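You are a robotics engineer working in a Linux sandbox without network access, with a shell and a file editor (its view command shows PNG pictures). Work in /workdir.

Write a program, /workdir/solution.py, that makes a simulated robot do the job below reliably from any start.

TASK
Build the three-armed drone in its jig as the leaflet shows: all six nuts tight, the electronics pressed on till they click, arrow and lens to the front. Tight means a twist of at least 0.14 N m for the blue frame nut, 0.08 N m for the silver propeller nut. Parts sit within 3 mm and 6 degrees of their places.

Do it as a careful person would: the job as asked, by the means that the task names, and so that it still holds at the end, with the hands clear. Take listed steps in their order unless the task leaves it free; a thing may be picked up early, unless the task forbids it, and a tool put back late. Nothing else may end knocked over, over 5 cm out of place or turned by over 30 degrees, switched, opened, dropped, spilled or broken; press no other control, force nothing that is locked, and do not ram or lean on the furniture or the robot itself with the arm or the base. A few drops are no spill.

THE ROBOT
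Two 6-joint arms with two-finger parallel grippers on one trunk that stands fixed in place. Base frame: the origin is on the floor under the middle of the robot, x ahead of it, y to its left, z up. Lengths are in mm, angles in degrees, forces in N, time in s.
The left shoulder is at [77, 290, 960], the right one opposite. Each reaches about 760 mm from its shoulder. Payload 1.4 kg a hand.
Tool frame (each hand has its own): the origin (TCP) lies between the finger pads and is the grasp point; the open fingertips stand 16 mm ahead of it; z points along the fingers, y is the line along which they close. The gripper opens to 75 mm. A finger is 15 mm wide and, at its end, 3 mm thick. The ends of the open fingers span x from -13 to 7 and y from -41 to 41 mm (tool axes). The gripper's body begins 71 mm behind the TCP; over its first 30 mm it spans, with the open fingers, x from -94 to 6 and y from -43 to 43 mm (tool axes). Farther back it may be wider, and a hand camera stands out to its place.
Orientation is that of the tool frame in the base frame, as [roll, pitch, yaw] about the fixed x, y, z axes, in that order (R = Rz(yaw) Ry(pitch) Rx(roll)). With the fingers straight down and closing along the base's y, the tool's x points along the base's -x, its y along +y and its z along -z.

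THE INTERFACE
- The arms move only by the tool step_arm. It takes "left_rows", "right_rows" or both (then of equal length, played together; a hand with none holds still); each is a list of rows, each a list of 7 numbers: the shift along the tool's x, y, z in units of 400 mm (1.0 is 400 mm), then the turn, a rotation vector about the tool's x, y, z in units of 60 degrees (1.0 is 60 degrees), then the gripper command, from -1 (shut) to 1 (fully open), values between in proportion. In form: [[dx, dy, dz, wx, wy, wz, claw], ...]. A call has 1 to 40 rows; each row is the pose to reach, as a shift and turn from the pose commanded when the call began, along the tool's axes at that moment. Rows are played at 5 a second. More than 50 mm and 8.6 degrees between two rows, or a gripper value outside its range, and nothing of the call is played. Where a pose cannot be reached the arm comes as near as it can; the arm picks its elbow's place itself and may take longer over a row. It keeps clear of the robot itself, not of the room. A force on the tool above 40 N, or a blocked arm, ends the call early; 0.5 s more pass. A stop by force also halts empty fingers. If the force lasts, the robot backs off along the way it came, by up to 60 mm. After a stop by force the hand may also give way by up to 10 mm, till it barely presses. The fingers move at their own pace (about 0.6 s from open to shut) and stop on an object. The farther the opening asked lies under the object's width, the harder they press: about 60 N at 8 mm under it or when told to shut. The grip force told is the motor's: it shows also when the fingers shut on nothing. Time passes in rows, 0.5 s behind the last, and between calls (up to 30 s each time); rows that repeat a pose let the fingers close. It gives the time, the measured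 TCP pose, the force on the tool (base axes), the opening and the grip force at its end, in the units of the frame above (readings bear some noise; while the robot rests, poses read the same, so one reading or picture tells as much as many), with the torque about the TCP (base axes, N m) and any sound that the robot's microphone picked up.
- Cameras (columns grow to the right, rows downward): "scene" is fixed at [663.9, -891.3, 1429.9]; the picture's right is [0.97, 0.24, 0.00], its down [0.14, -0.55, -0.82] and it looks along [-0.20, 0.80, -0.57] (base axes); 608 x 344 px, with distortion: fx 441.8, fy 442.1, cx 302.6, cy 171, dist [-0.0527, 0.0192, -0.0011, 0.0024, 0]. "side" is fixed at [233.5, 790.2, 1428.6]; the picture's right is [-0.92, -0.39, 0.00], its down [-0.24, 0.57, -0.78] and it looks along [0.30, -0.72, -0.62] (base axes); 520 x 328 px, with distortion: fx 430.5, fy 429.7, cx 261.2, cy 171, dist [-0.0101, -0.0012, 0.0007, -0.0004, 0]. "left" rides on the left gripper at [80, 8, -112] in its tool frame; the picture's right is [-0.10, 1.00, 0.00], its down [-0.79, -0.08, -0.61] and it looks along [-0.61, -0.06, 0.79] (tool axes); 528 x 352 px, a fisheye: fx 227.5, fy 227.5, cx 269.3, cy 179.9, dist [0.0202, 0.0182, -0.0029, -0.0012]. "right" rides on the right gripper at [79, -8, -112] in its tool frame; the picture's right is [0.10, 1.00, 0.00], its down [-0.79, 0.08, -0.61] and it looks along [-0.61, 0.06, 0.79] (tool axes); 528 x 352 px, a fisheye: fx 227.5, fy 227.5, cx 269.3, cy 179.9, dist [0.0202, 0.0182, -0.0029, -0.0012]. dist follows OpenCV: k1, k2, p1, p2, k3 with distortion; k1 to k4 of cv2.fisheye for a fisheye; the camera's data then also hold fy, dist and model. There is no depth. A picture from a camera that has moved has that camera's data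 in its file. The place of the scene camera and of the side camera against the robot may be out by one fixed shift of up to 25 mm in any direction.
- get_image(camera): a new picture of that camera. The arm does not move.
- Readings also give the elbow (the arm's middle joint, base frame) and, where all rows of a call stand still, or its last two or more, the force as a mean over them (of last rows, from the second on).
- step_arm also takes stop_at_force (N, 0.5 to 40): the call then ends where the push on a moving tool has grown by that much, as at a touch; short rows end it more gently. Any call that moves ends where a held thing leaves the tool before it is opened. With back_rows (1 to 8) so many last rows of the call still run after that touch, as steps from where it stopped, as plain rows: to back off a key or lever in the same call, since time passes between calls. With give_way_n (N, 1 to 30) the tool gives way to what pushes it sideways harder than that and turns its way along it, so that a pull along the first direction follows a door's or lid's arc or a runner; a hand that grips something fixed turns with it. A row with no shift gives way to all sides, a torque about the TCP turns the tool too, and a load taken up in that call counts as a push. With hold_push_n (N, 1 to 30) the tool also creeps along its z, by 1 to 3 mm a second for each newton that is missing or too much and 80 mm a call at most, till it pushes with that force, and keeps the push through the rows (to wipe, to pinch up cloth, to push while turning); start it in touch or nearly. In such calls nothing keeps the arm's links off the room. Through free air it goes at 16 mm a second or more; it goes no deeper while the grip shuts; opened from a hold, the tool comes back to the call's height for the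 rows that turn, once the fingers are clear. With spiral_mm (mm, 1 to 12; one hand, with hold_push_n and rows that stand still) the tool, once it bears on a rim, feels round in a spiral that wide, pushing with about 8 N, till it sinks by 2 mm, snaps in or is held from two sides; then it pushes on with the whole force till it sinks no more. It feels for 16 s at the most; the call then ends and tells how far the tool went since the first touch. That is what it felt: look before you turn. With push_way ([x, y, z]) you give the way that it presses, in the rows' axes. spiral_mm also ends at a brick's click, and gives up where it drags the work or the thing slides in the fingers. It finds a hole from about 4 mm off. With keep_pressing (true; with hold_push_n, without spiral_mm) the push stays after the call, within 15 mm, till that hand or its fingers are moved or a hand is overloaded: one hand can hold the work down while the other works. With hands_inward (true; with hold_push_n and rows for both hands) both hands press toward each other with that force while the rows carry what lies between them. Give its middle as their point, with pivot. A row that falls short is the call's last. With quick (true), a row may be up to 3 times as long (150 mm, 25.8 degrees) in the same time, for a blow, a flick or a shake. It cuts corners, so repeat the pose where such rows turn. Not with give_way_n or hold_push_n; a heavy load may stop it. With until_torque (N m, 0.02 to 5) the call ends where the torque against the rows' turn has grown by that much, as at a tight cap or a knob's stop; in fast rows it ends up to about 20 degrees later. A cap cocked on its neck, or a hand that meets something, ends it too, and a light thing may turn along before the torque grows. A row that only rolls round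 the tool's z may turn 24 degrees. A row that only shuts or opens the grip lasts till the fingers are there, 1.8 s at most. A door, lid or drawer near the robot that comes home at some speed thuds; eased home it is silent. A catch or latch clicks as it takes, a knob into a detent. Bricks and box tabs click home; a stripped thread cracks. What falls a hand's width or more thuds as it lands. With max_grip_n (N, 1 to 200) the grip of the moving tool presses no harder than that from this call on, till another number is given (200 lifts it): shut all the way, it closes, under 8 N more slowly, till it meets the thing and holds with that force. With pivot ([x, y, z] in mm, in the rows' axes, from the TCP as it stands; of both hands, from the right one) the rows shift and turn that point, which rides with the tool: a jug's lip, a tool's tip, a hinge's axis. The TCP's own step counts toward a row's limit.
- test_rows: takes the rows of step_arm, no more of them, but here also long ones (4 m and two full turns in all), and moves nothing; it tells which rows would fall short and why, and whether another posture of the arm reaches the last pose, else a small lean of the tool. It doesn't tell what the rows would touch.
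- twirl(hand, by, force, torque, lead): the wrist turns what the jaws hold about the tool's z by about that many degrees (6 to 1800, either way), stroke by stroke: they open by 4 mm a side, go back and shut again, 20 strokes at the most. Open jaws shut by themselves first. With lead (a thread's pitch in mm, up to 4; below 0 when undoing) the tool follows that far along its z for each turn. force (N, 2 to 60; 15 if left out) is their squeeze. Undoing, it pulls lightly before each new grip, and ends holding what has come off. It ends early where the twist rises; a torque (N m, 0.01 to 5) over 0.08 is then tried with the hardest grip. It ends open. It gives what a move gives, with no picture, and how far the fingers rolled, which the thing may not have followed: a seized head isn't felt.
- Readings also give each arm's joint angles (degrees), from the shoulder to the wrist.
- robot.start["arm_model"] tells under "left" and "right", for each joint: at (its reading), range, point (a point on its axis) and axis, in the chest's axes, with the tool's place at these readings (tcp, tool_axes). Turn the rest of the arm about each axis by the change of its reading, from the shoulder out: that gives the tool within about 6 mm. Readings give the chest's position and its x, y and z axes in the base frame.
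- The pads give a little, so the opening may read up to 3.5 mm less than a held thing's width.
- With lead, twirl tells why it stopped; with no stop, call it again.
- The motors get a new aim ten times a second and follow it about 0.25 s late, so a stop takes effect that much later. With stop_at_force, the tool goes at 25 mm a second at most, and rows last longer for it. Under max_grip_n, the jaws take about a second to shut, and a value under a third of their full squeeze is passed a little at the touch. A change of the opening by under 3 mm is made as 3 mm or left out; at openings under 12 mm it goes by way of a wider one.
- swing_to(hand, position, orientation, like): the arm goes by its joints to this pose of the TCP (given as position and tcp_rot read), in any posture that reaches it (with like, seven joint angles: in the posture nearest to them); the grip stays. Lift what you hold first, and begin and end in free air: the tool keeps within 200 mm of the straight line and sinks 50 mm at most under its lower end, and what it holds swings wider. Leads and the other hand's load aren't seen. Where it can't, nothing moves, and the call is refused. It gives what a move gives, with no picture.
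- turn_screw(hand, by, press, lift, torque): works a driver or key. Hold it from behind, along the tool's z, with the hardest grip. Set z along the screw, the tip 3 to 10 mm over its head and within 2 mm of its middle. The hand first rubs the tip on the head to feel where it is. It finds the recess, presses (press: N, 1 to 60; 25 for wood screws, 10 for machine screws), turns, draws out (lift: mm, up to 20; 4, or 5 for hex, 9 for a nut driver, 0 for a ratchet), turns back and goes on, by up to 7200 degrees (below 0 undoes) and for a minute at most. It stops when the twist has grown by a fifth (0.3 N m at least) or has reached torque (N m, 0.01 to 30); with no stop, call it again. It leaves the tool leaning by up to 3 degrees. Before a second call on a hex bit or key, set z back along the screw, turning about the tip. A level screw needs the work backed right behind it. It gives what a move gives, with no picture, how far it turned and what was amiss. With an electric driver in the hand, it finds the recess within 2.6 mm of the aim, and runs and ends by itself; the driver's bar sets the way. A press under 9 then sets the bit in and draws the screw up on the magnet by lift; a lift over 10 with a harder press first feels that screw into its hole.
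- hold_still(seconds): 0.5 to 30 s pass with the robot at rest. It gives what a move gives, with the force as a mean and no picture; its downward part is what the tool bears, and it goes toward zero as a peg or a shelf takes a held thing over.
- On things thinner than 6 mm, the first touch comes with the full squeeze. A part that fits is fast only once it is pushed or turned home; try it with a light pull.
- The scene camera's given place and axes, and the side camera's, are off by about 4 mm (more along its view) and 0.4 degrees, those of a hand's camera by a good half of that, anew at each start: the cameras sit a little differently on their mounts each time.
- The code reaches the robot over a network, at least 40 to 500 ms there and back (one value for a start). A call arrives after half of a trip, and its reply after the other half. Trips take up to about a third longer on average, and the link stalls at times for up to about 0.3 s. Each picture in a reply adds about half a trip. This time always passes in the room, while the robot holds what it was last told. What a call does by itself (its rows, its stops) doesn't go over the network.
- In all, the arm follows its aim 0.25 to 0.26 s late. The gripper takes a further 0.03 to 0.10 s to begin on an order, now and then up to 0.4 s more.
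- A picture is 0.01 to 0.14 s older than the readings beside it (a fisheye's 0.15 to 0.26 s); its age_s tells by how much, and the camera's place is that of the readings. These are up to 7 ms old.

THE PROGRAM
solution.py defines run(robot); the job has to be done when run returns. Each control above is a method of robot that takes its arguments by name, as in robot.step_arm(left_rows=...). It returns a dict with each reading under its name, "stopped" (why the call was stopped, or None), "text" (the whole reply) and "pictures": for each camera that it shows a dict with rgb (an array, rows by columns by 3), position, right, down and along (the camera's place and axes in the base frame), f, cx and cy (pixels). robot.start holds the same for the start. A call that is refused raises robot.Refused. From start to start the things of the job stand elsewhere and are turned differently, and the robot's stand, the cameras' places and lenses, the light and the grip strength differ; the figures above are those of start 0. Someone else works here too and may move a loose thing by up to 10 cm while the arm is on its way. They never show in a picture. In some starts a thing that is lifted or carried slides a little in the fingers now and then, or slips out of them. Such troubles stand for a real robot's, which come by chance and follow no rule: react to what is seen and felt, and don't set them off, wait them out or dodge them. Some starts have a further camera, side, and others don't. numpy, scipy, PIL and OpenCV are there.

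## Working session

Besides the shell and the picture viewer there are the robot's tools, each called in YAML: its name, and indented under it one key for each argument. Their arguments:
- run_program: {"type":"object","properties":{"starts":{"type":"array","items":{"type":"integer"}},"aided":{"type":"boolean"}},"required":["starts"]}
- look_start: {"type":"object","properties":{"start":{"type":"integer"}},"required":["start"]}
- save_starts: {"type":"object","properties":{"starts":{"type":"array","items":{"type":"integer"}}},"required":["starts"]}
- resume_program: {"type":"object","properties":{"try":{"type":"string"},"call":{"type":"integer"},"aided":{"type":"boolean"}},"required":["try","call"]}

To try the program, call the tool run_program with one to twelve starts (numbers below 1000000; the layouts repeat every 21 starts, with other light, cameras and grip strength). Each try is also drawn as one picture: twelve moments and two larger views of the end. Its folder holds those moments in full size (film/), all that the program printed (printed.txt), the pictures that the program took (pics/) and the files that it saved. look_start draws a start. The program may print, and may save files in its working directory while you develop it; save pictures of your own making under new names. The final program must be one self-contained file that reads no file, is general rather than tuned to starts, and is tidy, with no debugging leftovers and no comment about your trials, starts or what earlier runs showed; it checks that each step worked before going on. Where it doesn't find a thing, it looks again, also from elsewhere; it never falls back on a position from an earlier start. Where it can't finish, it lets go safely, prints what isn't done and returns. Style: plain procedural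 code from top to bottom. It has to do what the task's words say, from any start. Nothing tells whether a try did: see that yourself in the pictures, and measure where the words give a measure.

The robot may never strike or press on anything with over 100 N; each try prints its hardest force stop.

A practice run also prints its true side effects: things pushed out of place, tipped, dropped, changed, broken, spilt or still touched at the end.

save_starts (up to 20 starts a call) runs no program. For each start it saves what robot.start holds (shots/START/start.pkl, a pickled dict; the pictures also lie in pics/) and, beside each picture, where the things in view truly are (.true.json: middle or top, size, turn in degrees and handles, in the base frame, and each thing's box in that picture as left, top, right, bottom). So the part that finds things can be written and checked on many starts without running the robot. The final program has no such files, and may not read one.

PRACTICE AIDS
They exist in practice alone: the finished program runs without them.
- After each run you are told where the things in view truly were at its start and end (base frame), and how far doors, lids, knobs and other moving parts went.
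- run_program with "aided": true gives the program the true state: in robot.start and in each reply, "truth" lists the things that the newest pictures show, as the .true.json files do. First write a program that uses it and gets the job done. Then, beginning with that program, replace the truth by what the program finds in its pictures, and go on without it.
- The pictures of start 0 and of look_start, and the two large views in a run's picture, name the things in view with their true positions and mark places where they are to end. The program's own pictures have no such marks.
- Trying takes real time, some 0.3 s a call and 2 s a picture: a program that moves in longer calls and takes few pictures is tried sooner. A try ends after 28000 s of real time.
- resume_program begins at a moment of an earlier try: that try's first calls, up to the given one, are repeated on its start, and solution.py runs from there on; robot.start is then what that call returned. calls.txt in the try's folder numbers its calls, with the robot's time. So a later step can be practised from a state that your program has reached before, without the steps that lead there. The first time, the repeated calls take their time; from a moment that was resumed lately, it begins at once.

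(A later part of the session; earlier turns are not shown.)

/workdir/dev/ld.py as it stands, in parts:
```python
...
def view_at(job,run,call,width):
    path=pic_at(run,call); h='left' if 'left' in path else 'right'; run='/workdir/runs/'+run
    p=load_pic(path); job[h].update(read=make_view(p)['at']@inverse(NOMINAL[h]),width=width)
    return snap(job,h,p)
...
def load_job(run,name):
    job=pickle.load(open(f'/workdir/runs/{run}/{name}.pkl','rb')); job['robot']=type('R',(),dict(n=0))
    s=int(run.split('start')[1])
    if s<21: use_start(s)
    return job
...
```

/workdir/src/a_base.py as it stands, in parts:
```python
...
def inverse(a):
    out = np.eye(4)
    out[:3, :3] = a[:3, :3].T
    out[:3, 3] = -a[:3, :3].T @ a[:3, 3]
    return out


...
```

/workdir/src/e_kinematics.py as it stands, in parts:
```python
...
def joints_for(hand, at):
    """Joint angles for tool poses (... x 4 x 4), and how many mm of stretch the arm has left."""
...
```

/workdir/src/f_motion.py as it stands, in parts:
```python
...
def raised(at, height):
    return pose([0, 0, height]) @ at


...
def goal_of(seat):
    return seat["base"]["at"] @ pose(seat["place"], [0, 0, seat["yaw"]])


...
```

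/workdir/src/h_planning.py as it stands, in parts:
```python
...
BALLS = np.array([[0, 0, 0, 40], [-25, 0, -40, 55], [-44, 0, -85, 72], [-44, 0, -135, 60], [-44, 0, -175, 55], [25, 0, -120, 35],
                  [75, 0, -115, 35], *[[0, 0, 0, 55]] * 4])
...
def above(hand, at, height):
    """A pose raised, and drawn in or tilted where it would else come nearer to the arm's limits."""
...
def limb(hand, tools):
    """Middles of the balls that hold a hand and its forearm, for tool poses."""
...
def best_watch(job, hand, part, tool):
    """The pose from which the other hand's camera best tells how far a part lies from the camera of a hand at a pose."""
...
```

```bash
cd /workdir && cat src/k_build.py; cat dev/xlib2.py; cat dev/x20.py; cat mk.sh
```

```text
# ---------------------------------------------------------------- the leaflet's steps
# A seat: the kind of part, which earlier part bears it (0 is the lower plate) and its place and heading there,
# how high over that the part rests until it is pressed or turned home, and how much higher it first meets the seat.

TIGHT = [0.3, 0.3, 0.4, 0.3, 0.3, 0.3]


def seat_for(kind, on, place, yaw=0, rest=0.0, entry=0.0, play=TIGHT, clicks=False, **more):
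    return dict(kind=kind, on=on, place=place, yaw=yaw, rest=rest, entry=entry, play=play, clicks=clicks, part=None, **more)


def leaflet():
    return [
        *[seat_for("arm", 0, (*stud, 30.7), yaw, entry=24, play=TIGHT[:5] + [2]) for stud, yaw in zip(STUDS, (90, -90, 0))],
        seat_for("plate", 0, (0, 0, 40), entry=14.5, play=[0.4, 0.4, 1.5, 0.5, 10, 0.5]),
        *[seat_for("frame nut", 0, (*stud, 42.5), rest=5.5, entry=6.3, play=[0.3, 0.3, 10, 1, 1, 1], squeeze=200, twist=0.24) for stud in STUDS],
        *[seat_for(kind, 4, (*POCKETS[kind][:2], 3), rest=1.5, entry=4, clicks=True) for kind in ("battery", "controller", "camera", "receiver")],
        seat_for("antenna", 4, (-78, -21, 6), entry=8.5, clicks=True),
        seat_for("GPS", 4, (38, -19, 27), entry=9, clicks=True),
        *[seat_for("propeller", on, (82, 0, 24.4), 90, entry=18.5, play=[0.4, 0.4, 0.5, 1, 1, 360]) for on in (1, 2, 3)],
        *[seat_for("propeller nut", on, (82, 0, 32.4), rest=5, entry=6, play=[0.3, 0.3, 10, 1, 1, 1], squeeze=22, twist=0.15) for on in (1, 2, 3)]]


def fetch(job, seat):
    """Picks up a part for a seat, by way of a handier place if need be. Gives the hand that holds it."""
    kind, yaws = seat["kind"], range(0, 180, 15) if seat["kind"] == "propeller" else [seat["yaw"]]
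    for staged in range(4):
        locate(job, kind)
        goals = [raised(goal_of(dict(seat, yaw=yaw)), seat["rest"]) for yaw in yaws]
        ways = [(best_way(kind, part["at"], goals, obstacles(job, part)), part) for part in loose(job, kind)]
        way, part = max(ways, key=lambda entry: entry[0][0] if entry[0] else -np.inf)
        rating, exact = way[0] if way else -np.inf, True
        for _, candidate in ways if rating < -7 and (staged == 0 or not way) else ():
            first, onward = best_stage(job, candidate, goals)
            if first and min(onward, first[0] + 8) - 4 > rating:
                way, part, rating, exact = first, candidate, min(onward, first[0] + 8) - 4, False
        if not way:
            raise Setback(f"no way to pick up the {kind}")
        _, taking, putting, hand, goal = way
        say("PLAN", kind, hand, rating, exact, taking["name"])  #DBG
        job["target"] = part
        take(job, hand, part, taking, putting)
        if exact:
            seat["yaw"] = heading(inverse(seat["base"]["at"]) @ goal)
            return hand
        put_down(job, hand, goal)
    raise Setback(f"the {kind} cannot be brought within easy reach")


def check_seated(job, hand, seat, rest):
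    """Looks, if need be from several places, whether the part that was let go sits on its seat."""
    part, best = seat["part"], (0, None)
    part.update(state="loose", seat=seat, play=seat["play"])
    for twist in (None, 50, -50, 0):
        if twist is None:
            views = look_both(job, hand)
        else:
            views = views[-1:] + [look_at(job, hand, goal_of(seat)[:3, 3], 200, twist)]
            sight(job, views[-1:])
        goal = raised(goal_of(seat), rest)
        for tip in (0, -4.5, -9) if part["kind"] == "plate" else (0,):
            trial = dict(part, at=goal @ about([-7, 0, 0], turn=[0, tip, 0]))
            part["state"] = "held"
            share = refit(job, trial, views, [1.5, 1.5, 2, 1.5, 2.5, 2 + 6 * (part["kind"] == "propeller")])
            best = (share, trial["at"]) if share > best[0] else best
        miss = offset(part["kind"], goal if best[1] is None else best[1], goal)
        say("CHECK", part["kind"], best[0], miss)  #DBG
        truth(job, goal[:3, 3], {"frame nut": "blue", "propeller nut": "silver", "propeller": "orange"}.get(part["kind"], part["kind"]))  #DBG
        if best[0] > 0.4 and np.linalg.norm(miss[:3]) < 3 and (np.abs(miss[3:]) < 4 + np.array(seat["play"][3:]).max()).all():
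            part.update(state="fitted", at=best[1])
            return
    part.update(state="loose", at=goal if best[1] is None else best[1])
    seat["part"] = None
    raise Setback(f"the {part['kind']} is not on its seat")


def fill(job, seat):
    """Puts a part on a seat, unless one is there already, and makes it fast."""
    hand = nearer_hand(goal_of(seat)[:3, 3])
    if seat["part"] is None:
        hand = fetch(job, seat)
        part, job["clicked"] = job[hand]["held"], False
        dump(job, "held%d" % (len(job["built"]) - 1))  #DBG
        insert(job, hand, seat)
        let_go(job, hand, "loose")
        seat["part"], job["target"] = part, None
        check_seated(job, hand, seat, seat["rest"] * ("twist" in seat))
    if "twist" in seat:
        dump(job, "rest%d" % (len(job["built"]) - 1))  #DBG
        hand = tighten(job, seat, seat["part"])
        for part in job["built"]:
            if part["kind"] == "plate":
                part.update(at=goal_of(part["seat"]), play=TIGHT)
        check_seated(job, hand, seat, 0)
    for _ in range(2):
        if seat["clicks"] and not job["clicked"]:
            check_seated(job, press_on_top(job, seat), seat, 0)
    if seat["clicks"] and not job["clicked"]:
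        print(f"The {seat['kind']} sits in its place, but was not heard to click.")


def recover(job):
    """After a setback: sets down what is held, clears the hands, and has the part in question looked for anew."""
    for hand in HANDS:
        part = job[hand]["held"]
        if part:
            slide_to(job, hand, above(hand, true_pose(job, hand), 35), 5)
            put_down(job, hand, part["at"])
        elif true_pose(job, hand)[2, 3] < MAT_TOP + 130:
            back_off(job, hand)
    if job.get("target") is not None and any(p is job["target"] for p in job["parts"]):
        forget(job, job["target"], job["target"]["at"][:3, 3])
    job["target"] = None


def assemble(job):
    """Goes through the leaflet's steps, trying each several times, as far as it gets."""
    for seat in job["seats"][len(job["built"]) - 1:]:
        seat["base"] = job["built"][seat["on"]]
        dump(job, "seat%d" % (len(job["built"]) - 1))  #DBG
        for attempt in range(5):
            try:
                if attempt:
                    recover(job)
                fill(job, seat)
                job["built"].append(seat["part"])
                break
            except Setback as reason:
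                print(f"Setback: {reason}.")
                say("SETBACK", reason, job["robot"].n)  #DBG
        else:
            return


def run(robot):
    robot = Timed(robot)  #DBG
    job = begin(robot)
    if not find_jig(job):
        print("Not done: the jig was not found.")
        return
    views = calibrate(job) + survey(job)
    find_parts(job, views, *table_area(job))
    find_clutter(job, views)
    job.update(built=job["parts"][:1], seats=leaflet())
    assemble(job)
    left = [seat["kind"] for seat in job["seats"][len(job["built"]) - 1:]]
    recover(job)
    for hand in HANDS:
        park(job, hand)
    print("Not fitted: " + ", ".join(left) + "." if left else "The drone is built.")
    robot.report()  #DBG

import pickle, time, json
np.set_printoptions(suppress=True,precision=2,linewidth=200)
_LOG=open('log.txt','w')
def say(*a): print(*[round(float(x),2) if isinstance(x,(float,np.floating)) else x for x in a],flush=True,file=_LOG)
NAMES={'motor arm':('arm',0,(31.65,0,22)),'orange propeller':('propeller',0,(0,0,4)),'upper frame plate':('plate',90,(-7,0,18)),'blue frame nut':('frame nut',0,(0,0,6)),'silver propeller nut':('propeller nut',0,(0,0,9.4)),'flight controller':('controller',90,(0,0,7)),'flight battery':('battery',90,(0,0,9)),'nose camera':('camera',90,(-4.7,0,10.3))}
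def truth_parts(truth):
    out=[]
    for t in truth:
        if t['name'] not in NAMES: continue
        k,dy,c=NAMES[t['name']]; out.append(dict(kind=k,state='loose',at=pose(t['centre'],[0,0,t['yaw']+dy])@pose(-np.array(c))))
    return out
def dump(job,name):
    n=job['robot'].n
    pickle.dump({k:v for k,v in job.items() if k not in('robot','views')},open('%s_%d.pkl'%(name,n),'wb')); say('DUMP',name,n,'t',job['robot'].last.get('t'))
def restore(robot,path):
    job=pickle.load(open(path,'rb')); job['robot']=robot; robot.n=int(path[:-4].split('_')[-1]); return job
def of(job,kind,state='loose'): return [p for p in job['parts'] if p['kind']==kind and p['state']==state]
def state(job,h,tag): say(tag,'lag',gap(job[h]['read'],job[h]['aim']),'F',job[h]['force'],'T',job[h]['torque'],'w',job[h]['width'])
class Timed:
    def __init__(s,r): s.r=r; s.t={}; s.start=s.last=r.start; s.Refused=r.Refused; s.t0=time.time(); s.truth=r.start.get('truth'); s.n=0; s.pics=0
    def __getattr__(s,n):
        def f(**k):
            t=time.time(); s.n+=1; r=getattr(s.r,n)(**k); e=s.t.setdefault(n,[0,0]); e[0]+=1; e[1]+=time.time()-t
            if 't' in r: s.last=r
            s.truth=r.get('truth') or s.truth
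            if n=='get_image': s.pics+=1
            else:
                l=[x for x in r['text'].split('\n') if x and not x.startswith(('left_','right_','left joints allow','right joints allow','chest','t:','truth'))]
                if l: say('HEARD',s.n,r.get('t'),l)
            return r
        return f
    def report(s): say('TIME',time.time()-s.t0,'cpu',time.process_time(),'sim',s.last.get('t'),{k:(a,round(b)) for k,(a,b) in s.t.items()})
def truth(job,near,name=''):
    T=[t for t in getattr(job['robot'],'truth',None) or [] if name in t['name']]
    if T: t=min(T,key=lambda t:np.linalg.norm(np.array(t['centre'])-near)); say('   TRUTH',t['name'],carry(inverse(job['jig']),t['centre']),t.get('size'),wrap(t.get('yaw',0)-heading(job['jig'])),{k:v for k,v in t.items() if k not in('box','name','centre','size','yaw')})
def resume(robot,path,n):
    """job from a dump, brought to the state after call n"""
    robot=Timed(robot); job=restore(robot,path); robot.n=n; take_readings(job,robot.start); return robot,job
def tr(job,near,name=''):
    job['robot'].get_image(camera='left' if near[1]>0 else 'right'); truth(job,near,name)
def go_on(job,last=19,tries=2):
    for seat in job['seats'][len(job['built'])-1:last]:
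        seat['base']=job['built'][seat['on']]; dump(job,'seat%d'%(len(job['built'])-1))
        for attempt in range(tries):
            try:
                fill(job,seat); break
            except Setback as reason:
                say('SETBACK',reason,job['robot'].n); recover(job)
        job['built'].append(seat['part'] or dict(kind='none'))
    dump(job,'end')
    for hand in HANDS: park(job,hand)
    job['robot'].report()
def take_up(robot,path,n=None):
    robot=Timed(robot); job=restore(robot,'/workdir/runs/'+path); job.setdefault('clicked',False); take_readings(job,dict(robot.start,text=''))
    k=len(job['built'])-1
    for old,new in zip(job['seats'][k:],leaflet()[k:]): old.update({a:b for a,b in new.items() if a not in('part','yaw')})
    return job
def run(robot):
    go_on(take_up(robot,'029_start0/seat7_459.pkl'),17)
#!/bin/bash
cd /workdir; cat src/*.py dev/xlib2.py "$@" > solution.py
```

```bash
cd /workdir && grep -v "HEARD.*\['stops so far: [0-9]*'\]" runs/033_start0/log.txt | cut -c1-200 | awk '/misfit 856/{f=1} f' | grep -v "sight\|depth\|drone \[" | head -190
```

```text
  misfit 856 [ -0.69   1.66 -12.56   0.61  -0.11   0.32] F [-0.7  0.  -1.2] lag [-0.41  0.25  3.45] at [   3.32 -128.16   67.89]
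    slid [  0.35  -3.47  -0.7    5.59   7.7  -12.09] 0.21
    held [  0.35  -3.47  -0.7    5.59   7.7  -12.09] 0.21
  misfit 859 [ -3.68  -0.09  -4.89   4.56   8.67 -11.77] F [-0.4  0.9  6. ] lag [-0.5   1.07 12.54] at [   6.42 -126.37   60.24]
    slid [  0.14   2.72   1.13 -12.57   1.8   -7.97] 0.75
    held [ -0.15   2.78   2.05 -12.49   1.82  -8.23] 0.75
  misfit 863 [ -0.04   1.42  -2.39  10.81  -2.03 -12.08] F [-0.1  1.   4.7] lag [ 0.84  0.46 12.64] at [   3.11 -127.65   57.85]
CHECK propeller 0.21 [0. 0. 0. 0. 0. 0.]
   TRUTH orange propeller [   1.49 -126.72   61.  ] [101.0, 14.0, 8.0] 135.87 {'tilt': 0, 'foot_top_z': [800.0, 808.0]}
CHECK propeller 0.32 [  0.18  -0.15  -0.16  -0.44   1.1  -11.85]
   TRUTH orange propeller [   1.49 -126.72   61.  ] [101.0, 14.0, 8.0] 135.87 {'tilt': 0, 'foot_top_z': [800.0, 808.0]}
CHECK propeller 0.32 [ -0.25  -0.51  -0.23  -0.31   0.77 -11.92]
   TRUTH orange propeller [   1.49 -126.72   61.  ] [101.0, 14.0, 8.0] 135.87 {'tilt': 0, 'foot_top_z': [800.0, 808.0]}
CHECK propeller 0.32 [ -0.17  -0.21   0.07  -0.48   0.78 -11.84]
   TRUTH orange propeller [   1.49 -126.72   61.  ] [101.0, 14.0, 8.0] 135.87 {'tilt': 0, 'foot_top_z': [800.0, 808.0]}
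SETBACK the propeller is not on its seat 874
PLAN propeller right -8.04 False (0, 0, 0, 2.5)
take propeller right (0, 0, 0, 2.5) 0.92 [ 0.15 -0.69  0.98  0.79 -0.03  3.04] [ 479.66 -102.26  798.89]
   TRUTH orange propeller [   1.49 -126.72   61.  ] [101.0, 14.0, 8.0] 135.87 {'tilt': 0, 'foot_top_z': [800.0, 808.0]}
  miss [-1.11 -1.29 -0.29] 0.89 None 60.83
  miss [-0.08  0.88 -1.76] 0.85 None 61.79
  miss [0.86 0.33 2.48] 0.82 None 61.52
  miss [-1.24 -0.35 -0.02] 0.88 None 61.77
  width 12.5 [ 0.65 -1.1  -0.02 -0.95  0.5   0.04]
    slid [-0.12 -0.69 -0.38 -0.01 -1.26 -2.18] 0.73
    held [-0.12 -0.69 -0.38 -0.01 -1.26 -2.18] 0.73
  put down [ 1.18  0.32 -0.68  0.34 -0.3   0.33] [-0.8 -0.9  4.9]
  found propeller 0.86 1.0 [ 418.49 -158.87  741.83] 121.85 0.12
PLAN propeller right -4.02 True (0, 0, 0, 2.5)
take propeller right (0, 0, 0, 2.5) 0.99 [ 0.32 -0.33 -0.85  0.22  0.01 -0.14] [ 418.81 -159.19  740.98]
   TRUTH orange propeller [ -59.64 -183.58    3.  ] [101.0, 14.0, 8.0] 121.87 {'tilt': 0, 'foot_top_z': [742.0, 750.0]}
  miss [-1.96 -0.74  0.78] 0.94 None 4.01
  miss [0.34 0.94 3.98] 0.93 -0.43 3.98
  miss [0.58 0.73 0.43] 0.93 -0.43 3.95
  width 12.5 [ 0.32  0.87 -0.42 -0.03 -0.07  0.15]
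    held [-0.19  0.08 -0.1  -0.12 -0.64  0.25] 0.92
DUMP held14 904 t 1642.9
  watch [327.31  35.08 896.1 ] [ 4.29  1.43  3.33 -0.77  0.26  0.4 ]
    held [ 0.95 -0.31 -1.34  0.14  1.23  0.3 ] 0.8
  misfit 909 [  1.42  -1.56 -23.71  -1.01  -0.23   0.55] F [-0.2  0.4  0.5] lag [-0.2   0.81  2.27] at [   2.19 -124.72   78.89]
    held [ 0.02  0.04  0.02  0.09  0.22 -0.05] 0.85
  misfit 912 [  0.04  -1.56 -23.77  -0.7   -0.21   0.08] F [0.1 0.4 0.8] lag [-0.17  1.91  3.24] at [   3.65 -124.7    79.03]
    held [ 0.03 -0.07 -0.01  0.04 -0.05  0.05] 0.84
  misfit 915 [ -0.29  -0.29 -23.97  -0.26  -0.03   0.18] F [ 0.1 -0.3  0.4] lag [0.05 1.68 3.95] at [   4.03 -125.96   79.23]
    held [-0.18 -0.05 -0.21  0.15  0.01  0.08] 0.86
  misfit 918 [  0.3   -0.49 -14.16   0.17  -0.08  -0.07] F [-0.4  0.7  0.3] lag [-0.23  2.39  3.33] at [   3.33 -125.7    69.46]
    held [-0.15  0.09 -0.04  0.02  0.16 -0.  ] 0.88
  misfit 921 [-0.3  -0.22 -2.04  0.01 -0.32 -0.32] F [-0.3  0.1  4. ] lag [0.17 1.82 8.44] at [   3.79 -125.96   57.23]
CHECK propeller 0.85 [-0.49 -0.07 -1.97 -1.05  0.9  -0.45]
   TRUTH orange propeller [   2.49 -125.72   61.  ] [101.0, 14.0, 8.0] 106.87 {'tilt': 0, 'foot_top_z': [800.0, 808.0]}
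DUMP seat15 925 t 1673.8
PLAN propeller right -15.16 False (0, 0, 0, 5.5)
take propeller right (0, 0, 0, 5.5) 0.96 [ 1.93 -2.21  0.25 -0.25  0.27  0.29] [ 559.83 -219.35  742.72]
   TRUTH orange propeller [  79.24 -240.89    3.  ] [101.0, 14.0, 8.0] 110.87 {'tilt': 0, 'foot_top_z': [742.0, 750.0]}
  miss [-1.3  -0.3  -0.64] 0.92 None 1.01
  miss [-0.81  0.22  1.04] 0.88 1.24 1.01
  width 13.5 [-0.5   0.67 -1.04 -0.24 -0.07  0.07]
    slid [ -0.76   0.69  -1.72 -13.8   -0.77   0.53] 0.83
    held [ -0.76   0.69  -1.72 -13.8   -0.77   0.53] 0.83
  put down [ 0.97 -0.6   3.02  0.16 -0.11  0.02] [-0.1  0.3  5.8]
  found propeller 0.86 0.99 [ 396.56 -142.07  741.88] 120.23 0.36
PLAN propeller left -10.96 True (0, 0, 43, 2.5)
take propeller left (0, 0, 43, 2.5) 0.92 [-0.17 -0.65  0.4   0.51  0.37  0.27] [ 396.39 -142.72  742.29]
   TRUTH orange propeller [ -81.6  -166.53    3.  ] [101.0, 14.0, 8.0] -60.13 {'tilt': 0, 'foot_top_z': [742.0, 750.0]}
  miss [-4.6  -5.66 -7.04] 0.89 None 1.88
  miss [-3.88 -3.65 -0.01] 0.9 None 1.91
  miss [ 0.36  3.2  -2.02] 0.88 None 1.94
  miss [0.   4.97 2.04] 0.81 -1.33 1.97
  miss [ 1.19 -1.71  1.94] 0.87 -1.36 1.93
  width 12.9 [-2.84  0.12 -0.   -0.19  0.24  0.47]
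    slid [-2.26 -0.39  0.51  0.81 -0.11  0.63] 0.74
    held [-2.26 -0.39  0.51  0.81 -0.11  0.63] 0.74
DUMP held15 957 t 1748.4
  watch [ 625.04 -132.35  914.9 ] [-0.87 -1.14  1.05 -0.02 -0.07 -0.08]
    held [ 0.8  -0.1  -0.81 -0.35  0.55 -0.33] 0.68
  misfit 962 [ -4.48  -5.03 -31.65   0.57  -0.02  -0.46] F [-0.4 -0.1 -0.2] lag [5.08 5.16 9.69] at [150.95   4.43  86.37]
    held [-0.    0.1  -0.17  0.09  0.08 -0.23] 0.63
  misfit 965 [ -0.04  -1.11 -20.87   0.7   -0.16  -0.73] F [-0.1 -0.9  0.2] lag [4.57 5.45 8.01] at [146.39   0.48  75.7 ]
    held [ 0.47 -0.1  -0.66  0.29  0.11 -0.07] 0.63
  misfit 968 [  1.46  -0.12 -21.26   0.25  -0.33   0.07] F [-2.7  1.2  0.8] lag [4.05 5.14 7.03] at [144.91  -0.57  76.16]
    held [-0.04  0.04 -0.12  0.13  0.07 -0.12] 0.59
  misfit 971 [ -0.29   0.01 -18.77   0.57   0.02   0.09] F [-1.3  0.2 -0.1] lag [ 5.25  5.56 12.11] at [146.68  -0.76  73.51]
    held [ 0.14 -0.05 -0.05  0.18 -0.05 -0.1 ] 0.6
  misfit 974 [  0.02   0.25 -18.44   0.51   0.24   0.1 ] F [-2.4  1.1  3. ] lag [ 5.42  5.22 11.83] at [146.32  -0.94  73.29]
    held [-0.2   0.07  0.42 -0.04 -0.05 -0.18] 0.65
  misfit 977 [ -3.36   0.18 -19.23   1.03   0.67  -0.11] F [ 2.5 -0.7  1.5] lag [ 8.12  3.97 13.27] at [149.65  -0.85  74.29]
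    held [ 0.29 -0.21 -0.13  0.64 -0.52  0.06] 0.67
  misfit 980 [  1.51   0.44 -13.4    1.44   0.93   0.43] F [ 0.2 -0.6 -0.2] lag [5.67 5.26 7.67] at [144.87  -0.88  68.16]
    held [-0.3   0.6   0.63 -0.48 -0.11 -0.37] 0.71
  misfit 983 [-0.13  0.26 -3.54  1.71  1.45 -0.25] F [-0.6 -0.4  2. ] lag [ 6.48  4.8  14.87] at [146.58  -0.6   57.72]
    held [ 0.17  0.13 -0.15 -0.19  0.16 -0.05] 0.66
  misfit 987 [ 0.1   0.07 -3.48  1.44  1.15 -0.44] F [-0.3  0.2  1.1] lag [ 6.43  4.33 14.73] at [146.23  -0.43  57.75]
CHECK propeller 0.8 [ 0.02 -0.12 -2.07 -1.45  0.24  0.41]
   TRUTH orange propeller [145.77  -1.04  61.  ] [101.0, 14.0, 8.0] -1.13 {'tilt': 0, 'foot_top_z': [800.0, 808.0]}
DUMP seat16 991 t 1798.9
PLAN propeller nut left 0.51 True (0, 0, 49, 7.5)
take propeller nut left (0, 0, 49, 7.5) 0.83 [ 2.41  2.55 -2.45 -0.17  0.04 -0.82] [680.66 100.85 739.85]
   TRUTH silver propeller nut [201.93  71.84   8.  ] [16.0, 16.0, 19.0] 159.87 {'tilt': 0, 'foot_top_z': [742.0, 761.0]}
  miss [-2.54 -5.49 -4.19] 0.71 None 0.1
  miss [-1.94 -4.33 -1.19] 0.78 None 0.1
  miss [-0.39  0.72 -1.51] 0.74 None 0.1
  miss [-4.78  1.52  0.09] 0.59 -0.71 0.1
  miss [-3.2   1.71  0.11] 0.46 -1.52 0.08
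  miss [ 4.21 -2.4   0.07] 0.52 -0.93 0.07
  miss [ 1.6  -1.61  0.1 ] 0.44 -0.95 0.06
  width 14.2 [-1.11 -1.6   1.17 -0.01  0.17  0.53]
    held [ 0.17 -0.07  0.13 -0.01 -0.01  0.01] 0.3
DUMP held16 1011 t 1832.8
  watch [512.3  -50.24 870.23] [-0.72 -0.37  2.86  0.1   0.    0.3 ]
    held [-0.7   0.06  0.72 -0.    0.13 -0.  ] 0.43
  misfit 1016 [ -1.37  -5.25 -14.8    0.58  -0.62  -0.  ] F [ 0.  -0.2  0.1] lag [3.04 3.93 6.76] at [  4.97 130.82  83.03]
    held [ 0.36 -0.03 -0.32 -0.01  0.05  0.01] 0.45
  misfit 1019 [ -0.3    0.75 -10.51   0.14   0.16   0.  ] F [-0.6  1.1  0.6] lag [3.42 2.94 6.17] at [  4.23 124.74  78.98]
    held [-0.11 -0.01  0.1  -0.    0.03  0.01] 0.46
  misfit 1022 [-1.29 -0.03 -4.8   0.45  0.03 -0.  ] F [ 0.2 -0.9  2. ] lag [ 5.06  3.87 10.87] at [  5.21 125.54  73.57]
    held [-0.58 -0.13  0.72 -0.01  0.04  0.01] 0.46
  misfit 1025 [-0.49 -1.86 -4.87  0.3  -0.   -0.  ] F [0.1 0.7 1.3] lag [ 4.48  4.3  10.72] at [  4.45 127.35  73.59]
    held [-0.59  0.03  0.83  0.01  0.02 -0.01] 0.46
  misfit 1028 [-0.8  -0.26 -0.99  0.3  -0.33 -0.  ] F [0.4 0.3 0. ] lag [4.72 3.58 7.33] at [  5.08 125.95  69.8 ]
    held [-0.3   0.01  0.54  0.02  0.06 -0.03] 0.48
  misfit 1031 [-1.13 -0.74 -0.7   0.5  -0.15 -0.  ] F [-1.2  0.4  3. ] lag [ 4.91  3.35 11.65] at [  5.69 126.33  69.53]
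CHECK propeller nut 0.63 [ 1.35  0.13 -2.08 -0.64 -2.34 -0.01]
   TRUTH silver propeller nut [  4.05 125.28  80.  ] [16.0, 16.0, 19.0] -154.13 {'tilt': 0, 'foot_top_z': [813.0, 832.0]}
DUMP rest16 1035 t 1868.6
stroke left 195 0.0
  at nut [ 3.79  3.86  4.86 -0.28  0.03  0.11]
  stroke 190 38 w 14.9 T [ 0.04 -0.06  0.09] F [-0.7 -2.7  1.5] [-0.85 -2.74  4.13 -1.54  0.92  0.18]
  stroke 200 2 w 14.9 T [0.04 0.01 0.02] F [-1.  -0.4 -1.2] [ 1.22  4.82  0.99 -0.18  0.64  0.59]
  stroke 210 4 w 14.9 T [0.03 0.06 0.03] F [-3.8  0.4 -0.7] [ 0.47  3.46  0.3  -0.13  0.63  0.51]
  stroke 380 38 w 14.9 T [0.08 0.05 0.05] F [ 2.7 -2.3  0.2] [-1.55 -3.15  1.63 -1.38  1.06  0.17]
  stroke 570 38 w 14.5 T [-0.01 -0.02  0.05] F [-1.7 -1.   0.6] [-1.63 -1.64  1.81 -1.22  1.42  0.34]
  stroke 760 38 w 14.5 T [0.07 0.06 0.03] F [ 0.7 -1.1  0.8] [-1.44 -2.64  1.05 -1.45  1.65  0.03]
  stroke 950 38 w 14.9 T [ 0.01 -0.04  0.03] F [-1.9  0.5 -0.9] [-1.55 -1.83  0.83 -1.3   1.24  0.25]
  stroke 1140 38 w 15.2 T [0.07 0.   0.05] F [ 1.2 -3.2  1.1] [-0.95 -1.24  1.33 -1.17  1.29  0.34]
  stroke 1330 38 w 14.9 T [0.02 0.07 0.05] F [ 2.6 -2.5  0.5] [-0.46 -1.74  1.24 -1.24  1.11  0.26]
  stroke 1520 38 w 14.5 T [0.05 0.08 0.02] F [-1.3 -2.5  1.7] [-0.46 -1.15  1.78 -1.1   0.94  0.37]
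  stroke 1710 38 w 14.9 T [0.05 0.08 0.  ] F [-1.3 -1.   0.2] [-2.24 -2.33  0.69 -1.4   1.51  0.13]
  stroke 1900 38 w 15.2 T [-0.01 -0.01  0.05] F [ 0.2 -2.6 -0.7] [-0.74 -1.95  2.13 -1.17  1.3   0.24]
  stroke 2090 38 w 15.2 T [ 0.07 -0.05  0.03] F [ 1.7 -2.3  0.2] [-1.15 -2.04  0.81 -1.26  1.34  0.14]
HEARD 1064 1970.1 ['stops so far: 1', 'stopped in row 6 (left hand): the torque grew by the amount asked; the commanded pose is now the measured one']
  stroke 2155 13 w 14.5 T [ 0.03 -0.03  0.01] F [ 2.1 -0.6 -0.5] [ 2.73  0.71  0.3  -0.76  0.4  -0.23]
  stroke 2165 15 w 14.5 T [0.04 0.06 0.18] F [-1.  -0.4  1.3] [ 1.6   0.22 -0.3  -0.38 -0.3   1.64]
  stroke 2175 17 w 14.9 T [0.05 0.04 0.15] F [ 1.6 -0.9 -0.9] [ 2.77 -1.85  0.28 -0.31 -0.51  0.93]
CHECK propeller nut 0.41 [-0.32  0.4  -0.88  0.04 -0.37 -0.  ]
   TRUTH silver propeller nut [  4.05 125.28  75.  ] [16.0, 16.0, 19.0] -154.13 {'tilt': 0, 'foot_top_z': [808.0, 827.0]}
DUMP end 1071 t 1976.6
TIME 1679.19 cpu 115.41 sim 1980.8 {'step_arm': (353, 1305), 'get_image': (258, 258), 'swing_to': (2, 4)}
```

```bash
cd /workdir && cat dev/pv.py dev/ld.py dev/sm.py; python dev/pv.py 033_start0 765 780; ls runs/033_start0 runs/033_start0/film
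```

```text
# usage: pv.py run firstcall lastcall [crop]  -> /tmp/pv.png : the program's pictures between two calls
import sys,glob,re,cv2,numpy as np
run='/workdir/runs/'+sys.argv[1]; a,b=int(sys.argv[2]),int(sys.argv[3]); crop=len(sys.argv)>4
calls=[int(re.match(r'\s*(\d+)',l).group(1)) for l in open(run+'/calls.txt') if 'get_image' in l]
pics=sorted(glob.glob(run+'/pics/*.png'),key=lambda p:int(re.match(r'\d+',p.split('/')[-1]).group()))
pics=pics[len(pics)-len(calls):] if len(pics)>=len(calls) else pics; calls=calls[len(calls)-len(pics):]
ims=[]
for c,p in zip(calls,pics):
    if a<=c<=b:
        im=cv2.imread(p)
        if crop: im=cv2.resize(im[100:270,170:370],None,fx=2,fy=2,interpolation=cv2.INTER_CUBIC)
        cv2.putText(im,str(c),(3,16),0,0.6,(0,255,255),2); ims.append(im)
if len(ims)>12: ims=[ims[int(i)] for i in np.linspace(0,len(ims)-1,12)]
cols=4 if crop else 3; H=max(i.shape[0] for i in ims);W=max(i.shape[1] for i in ims); cols=min(cols,len(ims))
out=np.zeros(((len(ims)+cols-1)//cols*H,cols*W,3),np.uint8)
for k,i in enumerate(ims): out[k//cols*H:k//cols*H+i.shape[0],k%cols*W:k%cols*W+i.shape[1]]=i
cv2.imwrite('/tmp/pv.png',out); print(len(ims))
import glob,sys,pickle,json
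sys.path.insert(0,'/workdir/dev')
for _f in sorted(glob.glob('/workdir/src/*.py')):
    exec(compile(open(_f).read(),_f,'exec'))
def sheet(ims,cols,path,scale=1):
    ims=[np.clip(i,0,255).astype(np.uint8) for i in ims]
    ims=[cv2.resize(i,None,fx=scale,fy=scale,interpolation=cv2.INTER_CUBIC) if scale!=1 else i for i in ims]
    H=max(i.shape[0] for i in ims);W=max(i.shape[1] for i in ims)
    rows=(len(ims)+cols-1)//cols
    out=np.zeros((rows*H,cols*W,3),np.uint8)
    for k,i in enumerate(ims):
        out[k//cols*H:k//cols*H+i.shape[0],k%cols*W:k%cols*W+i.shape[1]]=i
        cv2.putText(out,str(k),(k%cols*W+3,k//cols*H+14),0,0.5,(255,255,0),1)
    cv2.imwrite(path,out[:,:,::-1])
def overlay(view,bodies,centre=None,size=(200,150),z=3,others=(),gain=1.0):
    c=view['c'] if centre is None else project(view,np.array(centre,float))
    o=c-np.array(size)/2
    M=np.array([[z,0,-o[0]*z],[0,z,-o[1]*z]],float)
    im=np.clip(cv2.warpAffine(view['rgb']*gain,M,(int(size[0]*z),int(size[1]*z)),flags=cv2.INTER_CUBIC),0,255).astype(np.uint8).copy()
    for k,(f,a) in enumerate(bodies):
        e=outline(view,f,a,list(others)+[b for j,b in enumerate(bodies) if j!=k],spacing=max(1.0,4/z),most=3000)
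        for p in e['pixels']:
            q=(p-o)*z
            if 0<=q[0]<im.shape[1]-1 and 0<=q[1]<im.shape[0]-1: im[int(round(q[1])),int(round(q[0]))]=(0,255,0)
    return im
def orthov(view,at,w,h,res):
    u,v=np.meshgrid(np.arange(-w/2,w/2,res),np.arange(h/2,-h/2,-res))
    X=carry(at,np.stack([u,v,0*u],-1))
    return cv2.remap(view['rgb'],np.float32(project(view,X)),None,cv2.INTER_CUBIC)
np.set_printoptions(suppress=True,precision=2,linewidth=200)
def say(*a): print(*[round(float(x),2) if isinstance(x,(float,np.floating)) else x for x in a],flush=True)
def load_pic(path):
    p=json.load(open(path[:-4]+'.json')); p['rgb']=cv2.imread(path)[:,:,::-1].copy(); return p
_NM={}
def load_view(job,path,width,start=0):
    h='left' if 'left' in path else 'right'
    if (start,h) not in _NM:
        st=pickle.load(open(f'/workdir/shots/{start}/start.pkl','rb')); j={k:{} for k in HANDS}; take_readings0(j,st)
        _NM[start,h]=inverse(j[h]['read'])@make_view(st['pictures'][h])['at']
    p=load_pic(path); job[h].update(read=make_view(p)['at']@inverse(_NM[start,h]),width=width)
    return snap(job,h,p)
_x=open('/workdir/dev/xlib2.py').read(); exec(_x[_x.index('NAMES='):_x.index('def dump')])
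def cal_survey(s):
    import os
    f=f'/tmp/cal{s}.pkl'
    if os.path.exists(f): return pickle.load(open(f,'rb'))
    D=pickle.load(open(f'/workdir/runs/022_start{s}/survey.pkl','rb'))
    class R: start=D['start']
    job=begin(R); true=pickle.load(open('/workdir/dev/SS.pkl','rb'))[s][0]; del job['robot']
    at=pose([6,-5,0])@true@pose(turn=[0,0,3]); job['model'][:3]=at[0,3],at[1,3],heading(at); set_jig(job,at); V=[]
    for k,r in enumerate(D['views']):
        job[r['hand']].update(read=r['read'],width=r['width']); v=snap(job,r['hand'],r['picture']); anchor(job,v,k%10<3); set_jig(job,jig_pose(job['model'])); V.append(v)
    for v in V: place_view(job,v,job['jig']@v['seen'] if v['seen'] is not None else true_pose(job,v['hand'],v['read']))
    pickle.dump((job,V,dict(truth=D['truth'])),open(f,'wb')); return job,V,D
def truth(*a): pass
def pic_at(run,call):
    import re
    run='/workdir/runs/'+run
    calls=[int(re.match(r'\s*(\d+)',l).group(1)) for l in open(run+'/calls.txt') if 'get_image' in l]
    pics=sorted(glob.glob(run+'/pics/*.png'),key=lambda p:int(re.match(r'\d+',p.split('/')[-1]).group()))
    return pics[len(pics)-len(calls)+calls.index(call)]
def view_at(job,run,call,width):
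    path=pic_at(run,call); h='left' if 'left' in path else 'right'; run='/workdir/runs/'+run
    p=load_pic(path); job[h].update(read=make_view(p)['at']@inverse(NOMINAL[h]),width=width)
    return snap(job,h,p)
def take_readings0(j,st): j["clicked"]=False; take_readings(j,dict(st,text=""))
def _nom():
    st=pickle.load(open('/workdir/shots/0/start.pkl','rb')); j={k:{} for k in HANDS}; take_readings0(j,st)
    return {h:inverse(j[h]['read'])@make_view(st['pictures'][h])['at'] for h in HANDS}
NOMINAL=_nom()
def use_start(s):
    st=pickle.load(open(f'/workdir/shots/{s%21}/start.pkl','rb')); j={k:{} for k in HANDS}; take_readings0(j,st)
    NOMINAL.update({h:inverse(j[h]['read'])@make_view(st['pictures'][h])['at'] for h in HANDS})
def calls_of(run):
    import re
    return [int(re.match(r'\s*(\d+)',l).group(1)) for l in open('/workdir/runs/'+run+'/calls.txt') if 'get_image' in l]
def load_job(run,name):
    job=pickle.load(open(f'/workdir/runs/{run}/{name}.pkl','rb')); job['robot']=type('R',(),dict(n=0))
    s=int(run.split('start')[1])
    if s<21: use_start(s)
    return job
def lastdump(run,pat,call):
    f=[(int(x[:-4].split('_')[-1]),x.split('/')[-1][:-4]) for x in glob.glob(f'/workdir/runs/{run}/{pat}*.pkl')]
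    return max(x for x in f if x[0]<=call)[1]
def pair(run,call):
    job=load_job(run,lastdump(run,'held',call)); h=[h for h in HANDS if job[h]['held']][0]
    return job,h,[view_at(job,run,call-1,job[h]['width']),view_at(job,run,call,75)]
# short summary of runs: sm.py 029 [starts]
import sys,glob,re
for d in sorted(glob.glob(f'/workdir/runs/{sys.argv[1]}_start*'),key=lambda d:int(d.split('start')[1])):
    if len(sys.argv)>2 and d.split('start')[1] not in sys.argv[2:]: continue
    out=[]; n=0
    try: L=open(d+'/log.txt').read().split('\n')
    except Exception: continue
    for l in L:
        w=l.split()
        if l.startswith('DUMP seat'): out.append('\n %s@%s t%d:'%(w[1][4:],w[2],float(w[4])))
        elif l.startswith('PLAN'): m=re.match(r'PLAN (.*) (left|right) (\S+) (True|False)',l); out.append(' %s %s%s%s'%(m[1].replace('propeller','prop'),m[2][0].upper(),round(float(m[3])),'' if m[4]=='True' else '(stage)'))
        elif l.startswith('  misfit'): out.append('.')
        elif l.startswith('  press'): out.append('p')
        elif l.startswith('    slid'): out.append('~')
        elif l.startswith('stroke'): out.append(' stroke %s%s'%(w[1][0].upper(),w[2]))
        elif l.startswith('TIGHT'): out.append(' '+' '.join(w[1:]))
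        elif l.startswith('RAKE'): out.append(' rake')
        elif l.startswith('CHECK'): m=re.search(r'([\d.]+) \[',l); out.append(' ck%s'%m[1])
        elif l.startswith('SETBACK'): out.append(' [!'+l[8:].replace('the ','')+']')
        elif l.startswith('OUTLIER'): out.append('o')
        elif l.startswith('HEARD'):
            for k in ('click','thud','crack','left the tool'):
                if k in l: out.append(' <%s %s>'%(k,w[1]))
        elif l.startswith('TIME'): out.append('\n '+' '.join(w[:6]))
    print('==',d.split('/')[-1],''.join(out))
8
runs/033_start0:
calls.txt
end_1071.pkl
film
film.png
held10_607.pkl
held11_643.pkl
held12_692.pkl
held13_768.pkl
held14_836.pkl
held14_904.pkl
held15_957.pkl
held16_1011.pkl
held7_470.pkl
held8_505.pkl
held9_543.pkl
log.txt
pics
printed.txt
rest16_1035.pkl
seat10_572.pkl
seat11_629.pkl
seat12_676.pkl
seat13_736.pkl
seat14_824.pkl
seat15_925.pkl
seat16_991.pkl
seat7_459.pkl
seat8_493.pkl
seat9_529.pkl
solution.py

runs/033_start0/film:
00_850s.png
01_943s.png
02_995s.png
03_1106s.png
04_1166s.png
05_1294s.png
06_1362s.png
07_1511s.png
08_1596s.png
09_1772s.png
10_1867s.png
11_1981s.png
```

View /tmp/pv.png

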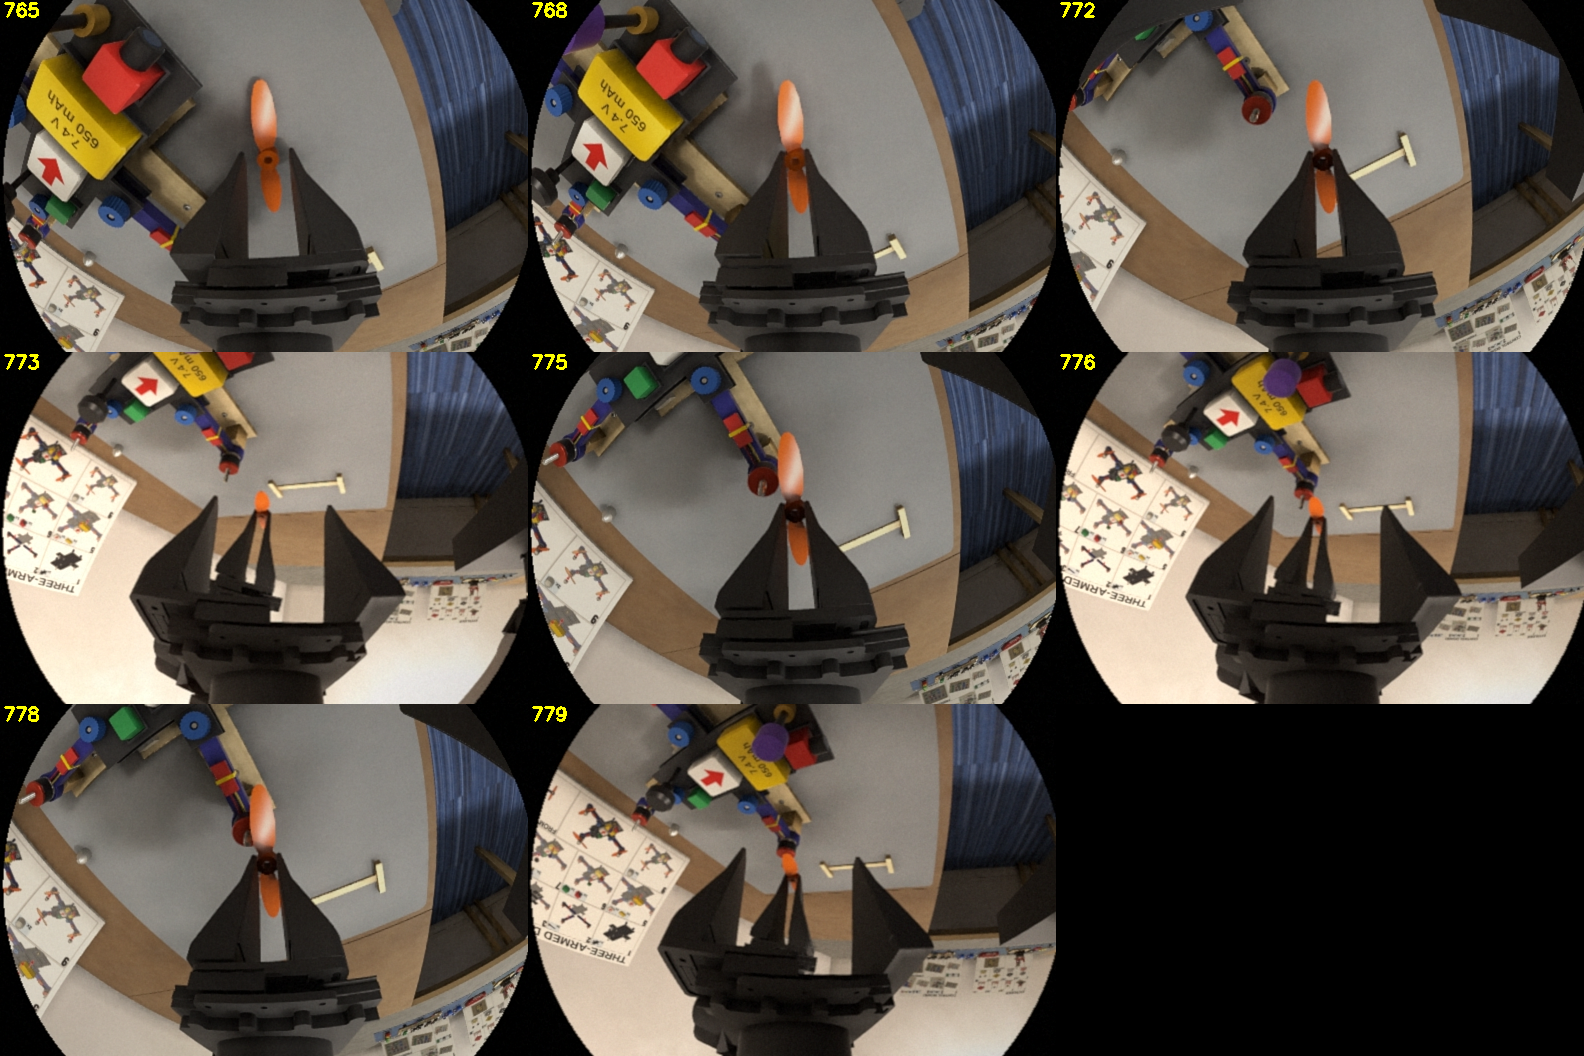

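View /workdir/runs/033_start0/film.png

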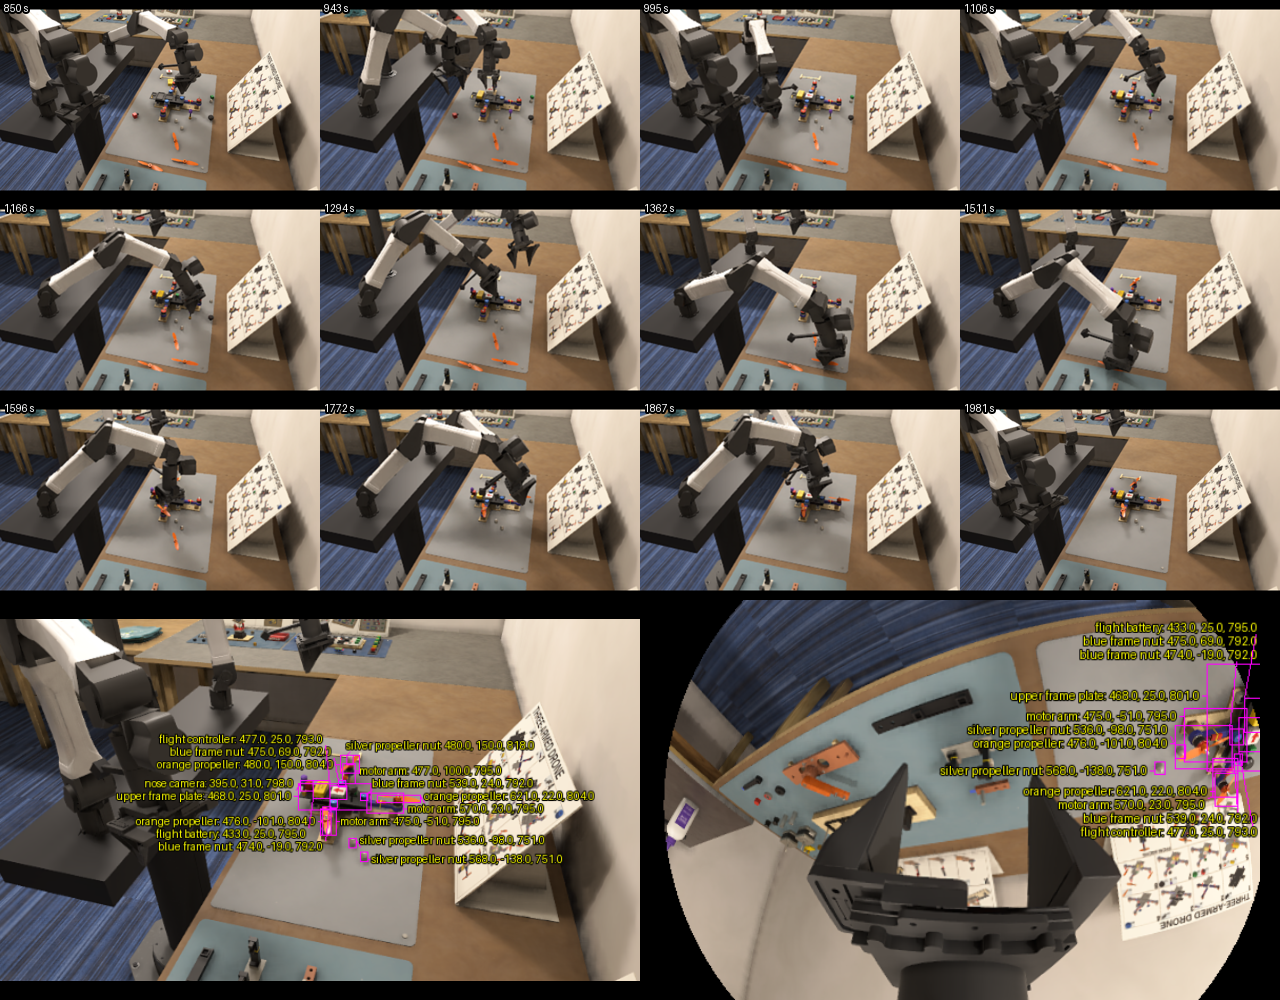

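```bash
cd /workdir && sed -n '/^ *76[89]\|^ *77[01]/p' runs/033_start0/calls.txt | cut -c1-300; cat > /tmp/a1.py <<'E'
exec(open('/workdir/dev/ld.py').read())
job=load_job('033_start0','held13_768'); seat=job['seats'][13]; part=job['left']['held']; hand='left'
at = raised(goal_of(seat) @ inverse(part["grip"]), seat["rest"] + seat['entry']+2)
w=best_watch(job,hand,part,raised(at,-2))
print(at[:3,3],joints_for('left',at)[0]); print(w[:3,3],joints_for('right',w)[0])
A=limb('left',np.array([above('left',at,22)]))[0];B=limb('right',w[None])[0]
print(np.c_[A,BALLS[:,3]]);print(np.c_[B,BALLS[:,3]])
print((np.linalg.norm(A[:,None]-B[None],axis=-1)-BALLS[:,3]-BALLS[:,3:]).round())
for c in (772,773):
    v=view_at(job,'033_start0',c,20); print(c,v['hand'],v['tool'][:3,3],joints_for(v['hand'],v['tool'])[0])
    if c==772: A=limb('left',v['tool'][None])[0]
    else: B=limb('right',v['tool'][None])[0]
print((np.linalg.norm(A[:,None]-B[None],axis=-1)-BALLS[:,3]-BALLS[:,3:]).round())
E
python /tmp/a1.py
```

```text
768 1409.6 s get_image
769 1412.4 s step_arm
770 1418.5 s step_arm
771 1421.2 s step_arm
[479.73 151.15 836.74] [-13.6   44.33  76.04  59.85  89.3  -86.97]
[339.12 167.4  891.26] [ 56.59  38.44  79.46  23.75 102.34 -15.11]
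[[ 479.73  151.15  858.74   40.  ]
 [ 487.15  175.55  898.42   55.  ]
 [ 492.88  194.24  943.19   72.  ]
 [ 493.21  194.79  993.18   60.  ]
 [ 493.47  195.23 1033.18   55.  ]
 [ 473.36  128.52  979.04   35.  ]
 [ 459.02   80.56  974.66   35.  ]
 [ 254.29  252.99 1153.22   55.  ]
 [ 334.09  233.68 1135.07   55.  ]
 [ 413.89  214.38 1116.92   55.  ]
 [ 493.68  195.07 1098.78   55.  ]]
[[ 339.12  167.4   891.26   40.  ]
 [ 337.54  161.04  937.97   55.  ]
 [ 334.06  147.09  984.65   72.  ]
 [ 326.29  115.91 1022.96   60.  ]
 [ 320.06   90.96 1053.6    55.  ]
 [ 315.83   73.98  967.11   35.  ]
 [ 307.34   39.93  931.14   35.  ]
 [ 161.39 -146.31 1166.79   55.  ]
 [ 206.29  -78.25 1146.25   55.  ]
 [ 251.18  -10.19 1125.72   55.  ]
 [ 296.08   57.87 1105.19   55.  ]]
[[ 65.  68.  81. 127. 164. 136. 143. 439. 363. 292. 226.]
 [ 53.  45.  51.  97. 133. 121. 138. 421. 342. 267. 195.]
 [ 52.  32.  27.  69. 103. 108. 135. 398. 318. 238. 162.]
 [ 87.  54.  34.  67.  96. 121. 155. 392. 310. 229. 150.]
 [117.  76.  46.  70.  93. 135. 173. 385. 302. 221. 141.]
 [ 90.  56.  34.  59.  85.  97. 124. 366. 287. 210. 139.]
 [ 95.  60.  35.  51.  70.  74.  93. 331. 254. 182. 120.]
 [193. 138.  87.  87.  91. 175. 222. 300. 225. 155.  95.]
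 [158. 100.  47.  48.  55. 142. 193. 309. 227. 148.  72.]
 [147.  92.  42.  47.  57. 138. 186. 333. 250. 167.  86.]
 [165. 117.  75.  85.  97. 162. 205. 371. 289. 209. 131.]]
772 left [453.71 187.   850.44] [-10.52  43.34  74.84  68.63  91.3  -77.95]
773 right [388.86 110.93 886.37] [ 50.97  37.12  80.86  27.11  94.23 -11.82]
[[ 26.  37.  61. 123. 167. 148. 167. 455. 377. 303. 233.]
 [ 30.  25.  39.  98. 142. 139. 166. 439. 359. 281. 206.]
 [ 41.  21.  21.  75. 115. 130. 165. 419. 337. 255. 176.]
 [ 77.  44.  29.  73. 108. 141. 182. 413. 330. 246. 164.]
 [108.  67.  41.  76. 106. 153. 197. 407. 323. 239. 155.]
 [ 43.   4.  -9.  40.  79.  99. 138. 383. 300. 219. 140.]
 [ 17. -29. -44.   5.  46.  53.  90. 343. 262. 184. 110.]
 [238. 186. 137. 135. 136. 215. 258. 323. 252. 189. 138.]
 [190. 136.  86.  89.  96. 178. 226. 333. 254. 179. 111.]
 [162. 108.  61.  72.  86. 165. 215. 358. 275. 194. 114.]
 [159. 111.  72.  91. 110. 179. 226. 396. 313. 229. 146.]]
```

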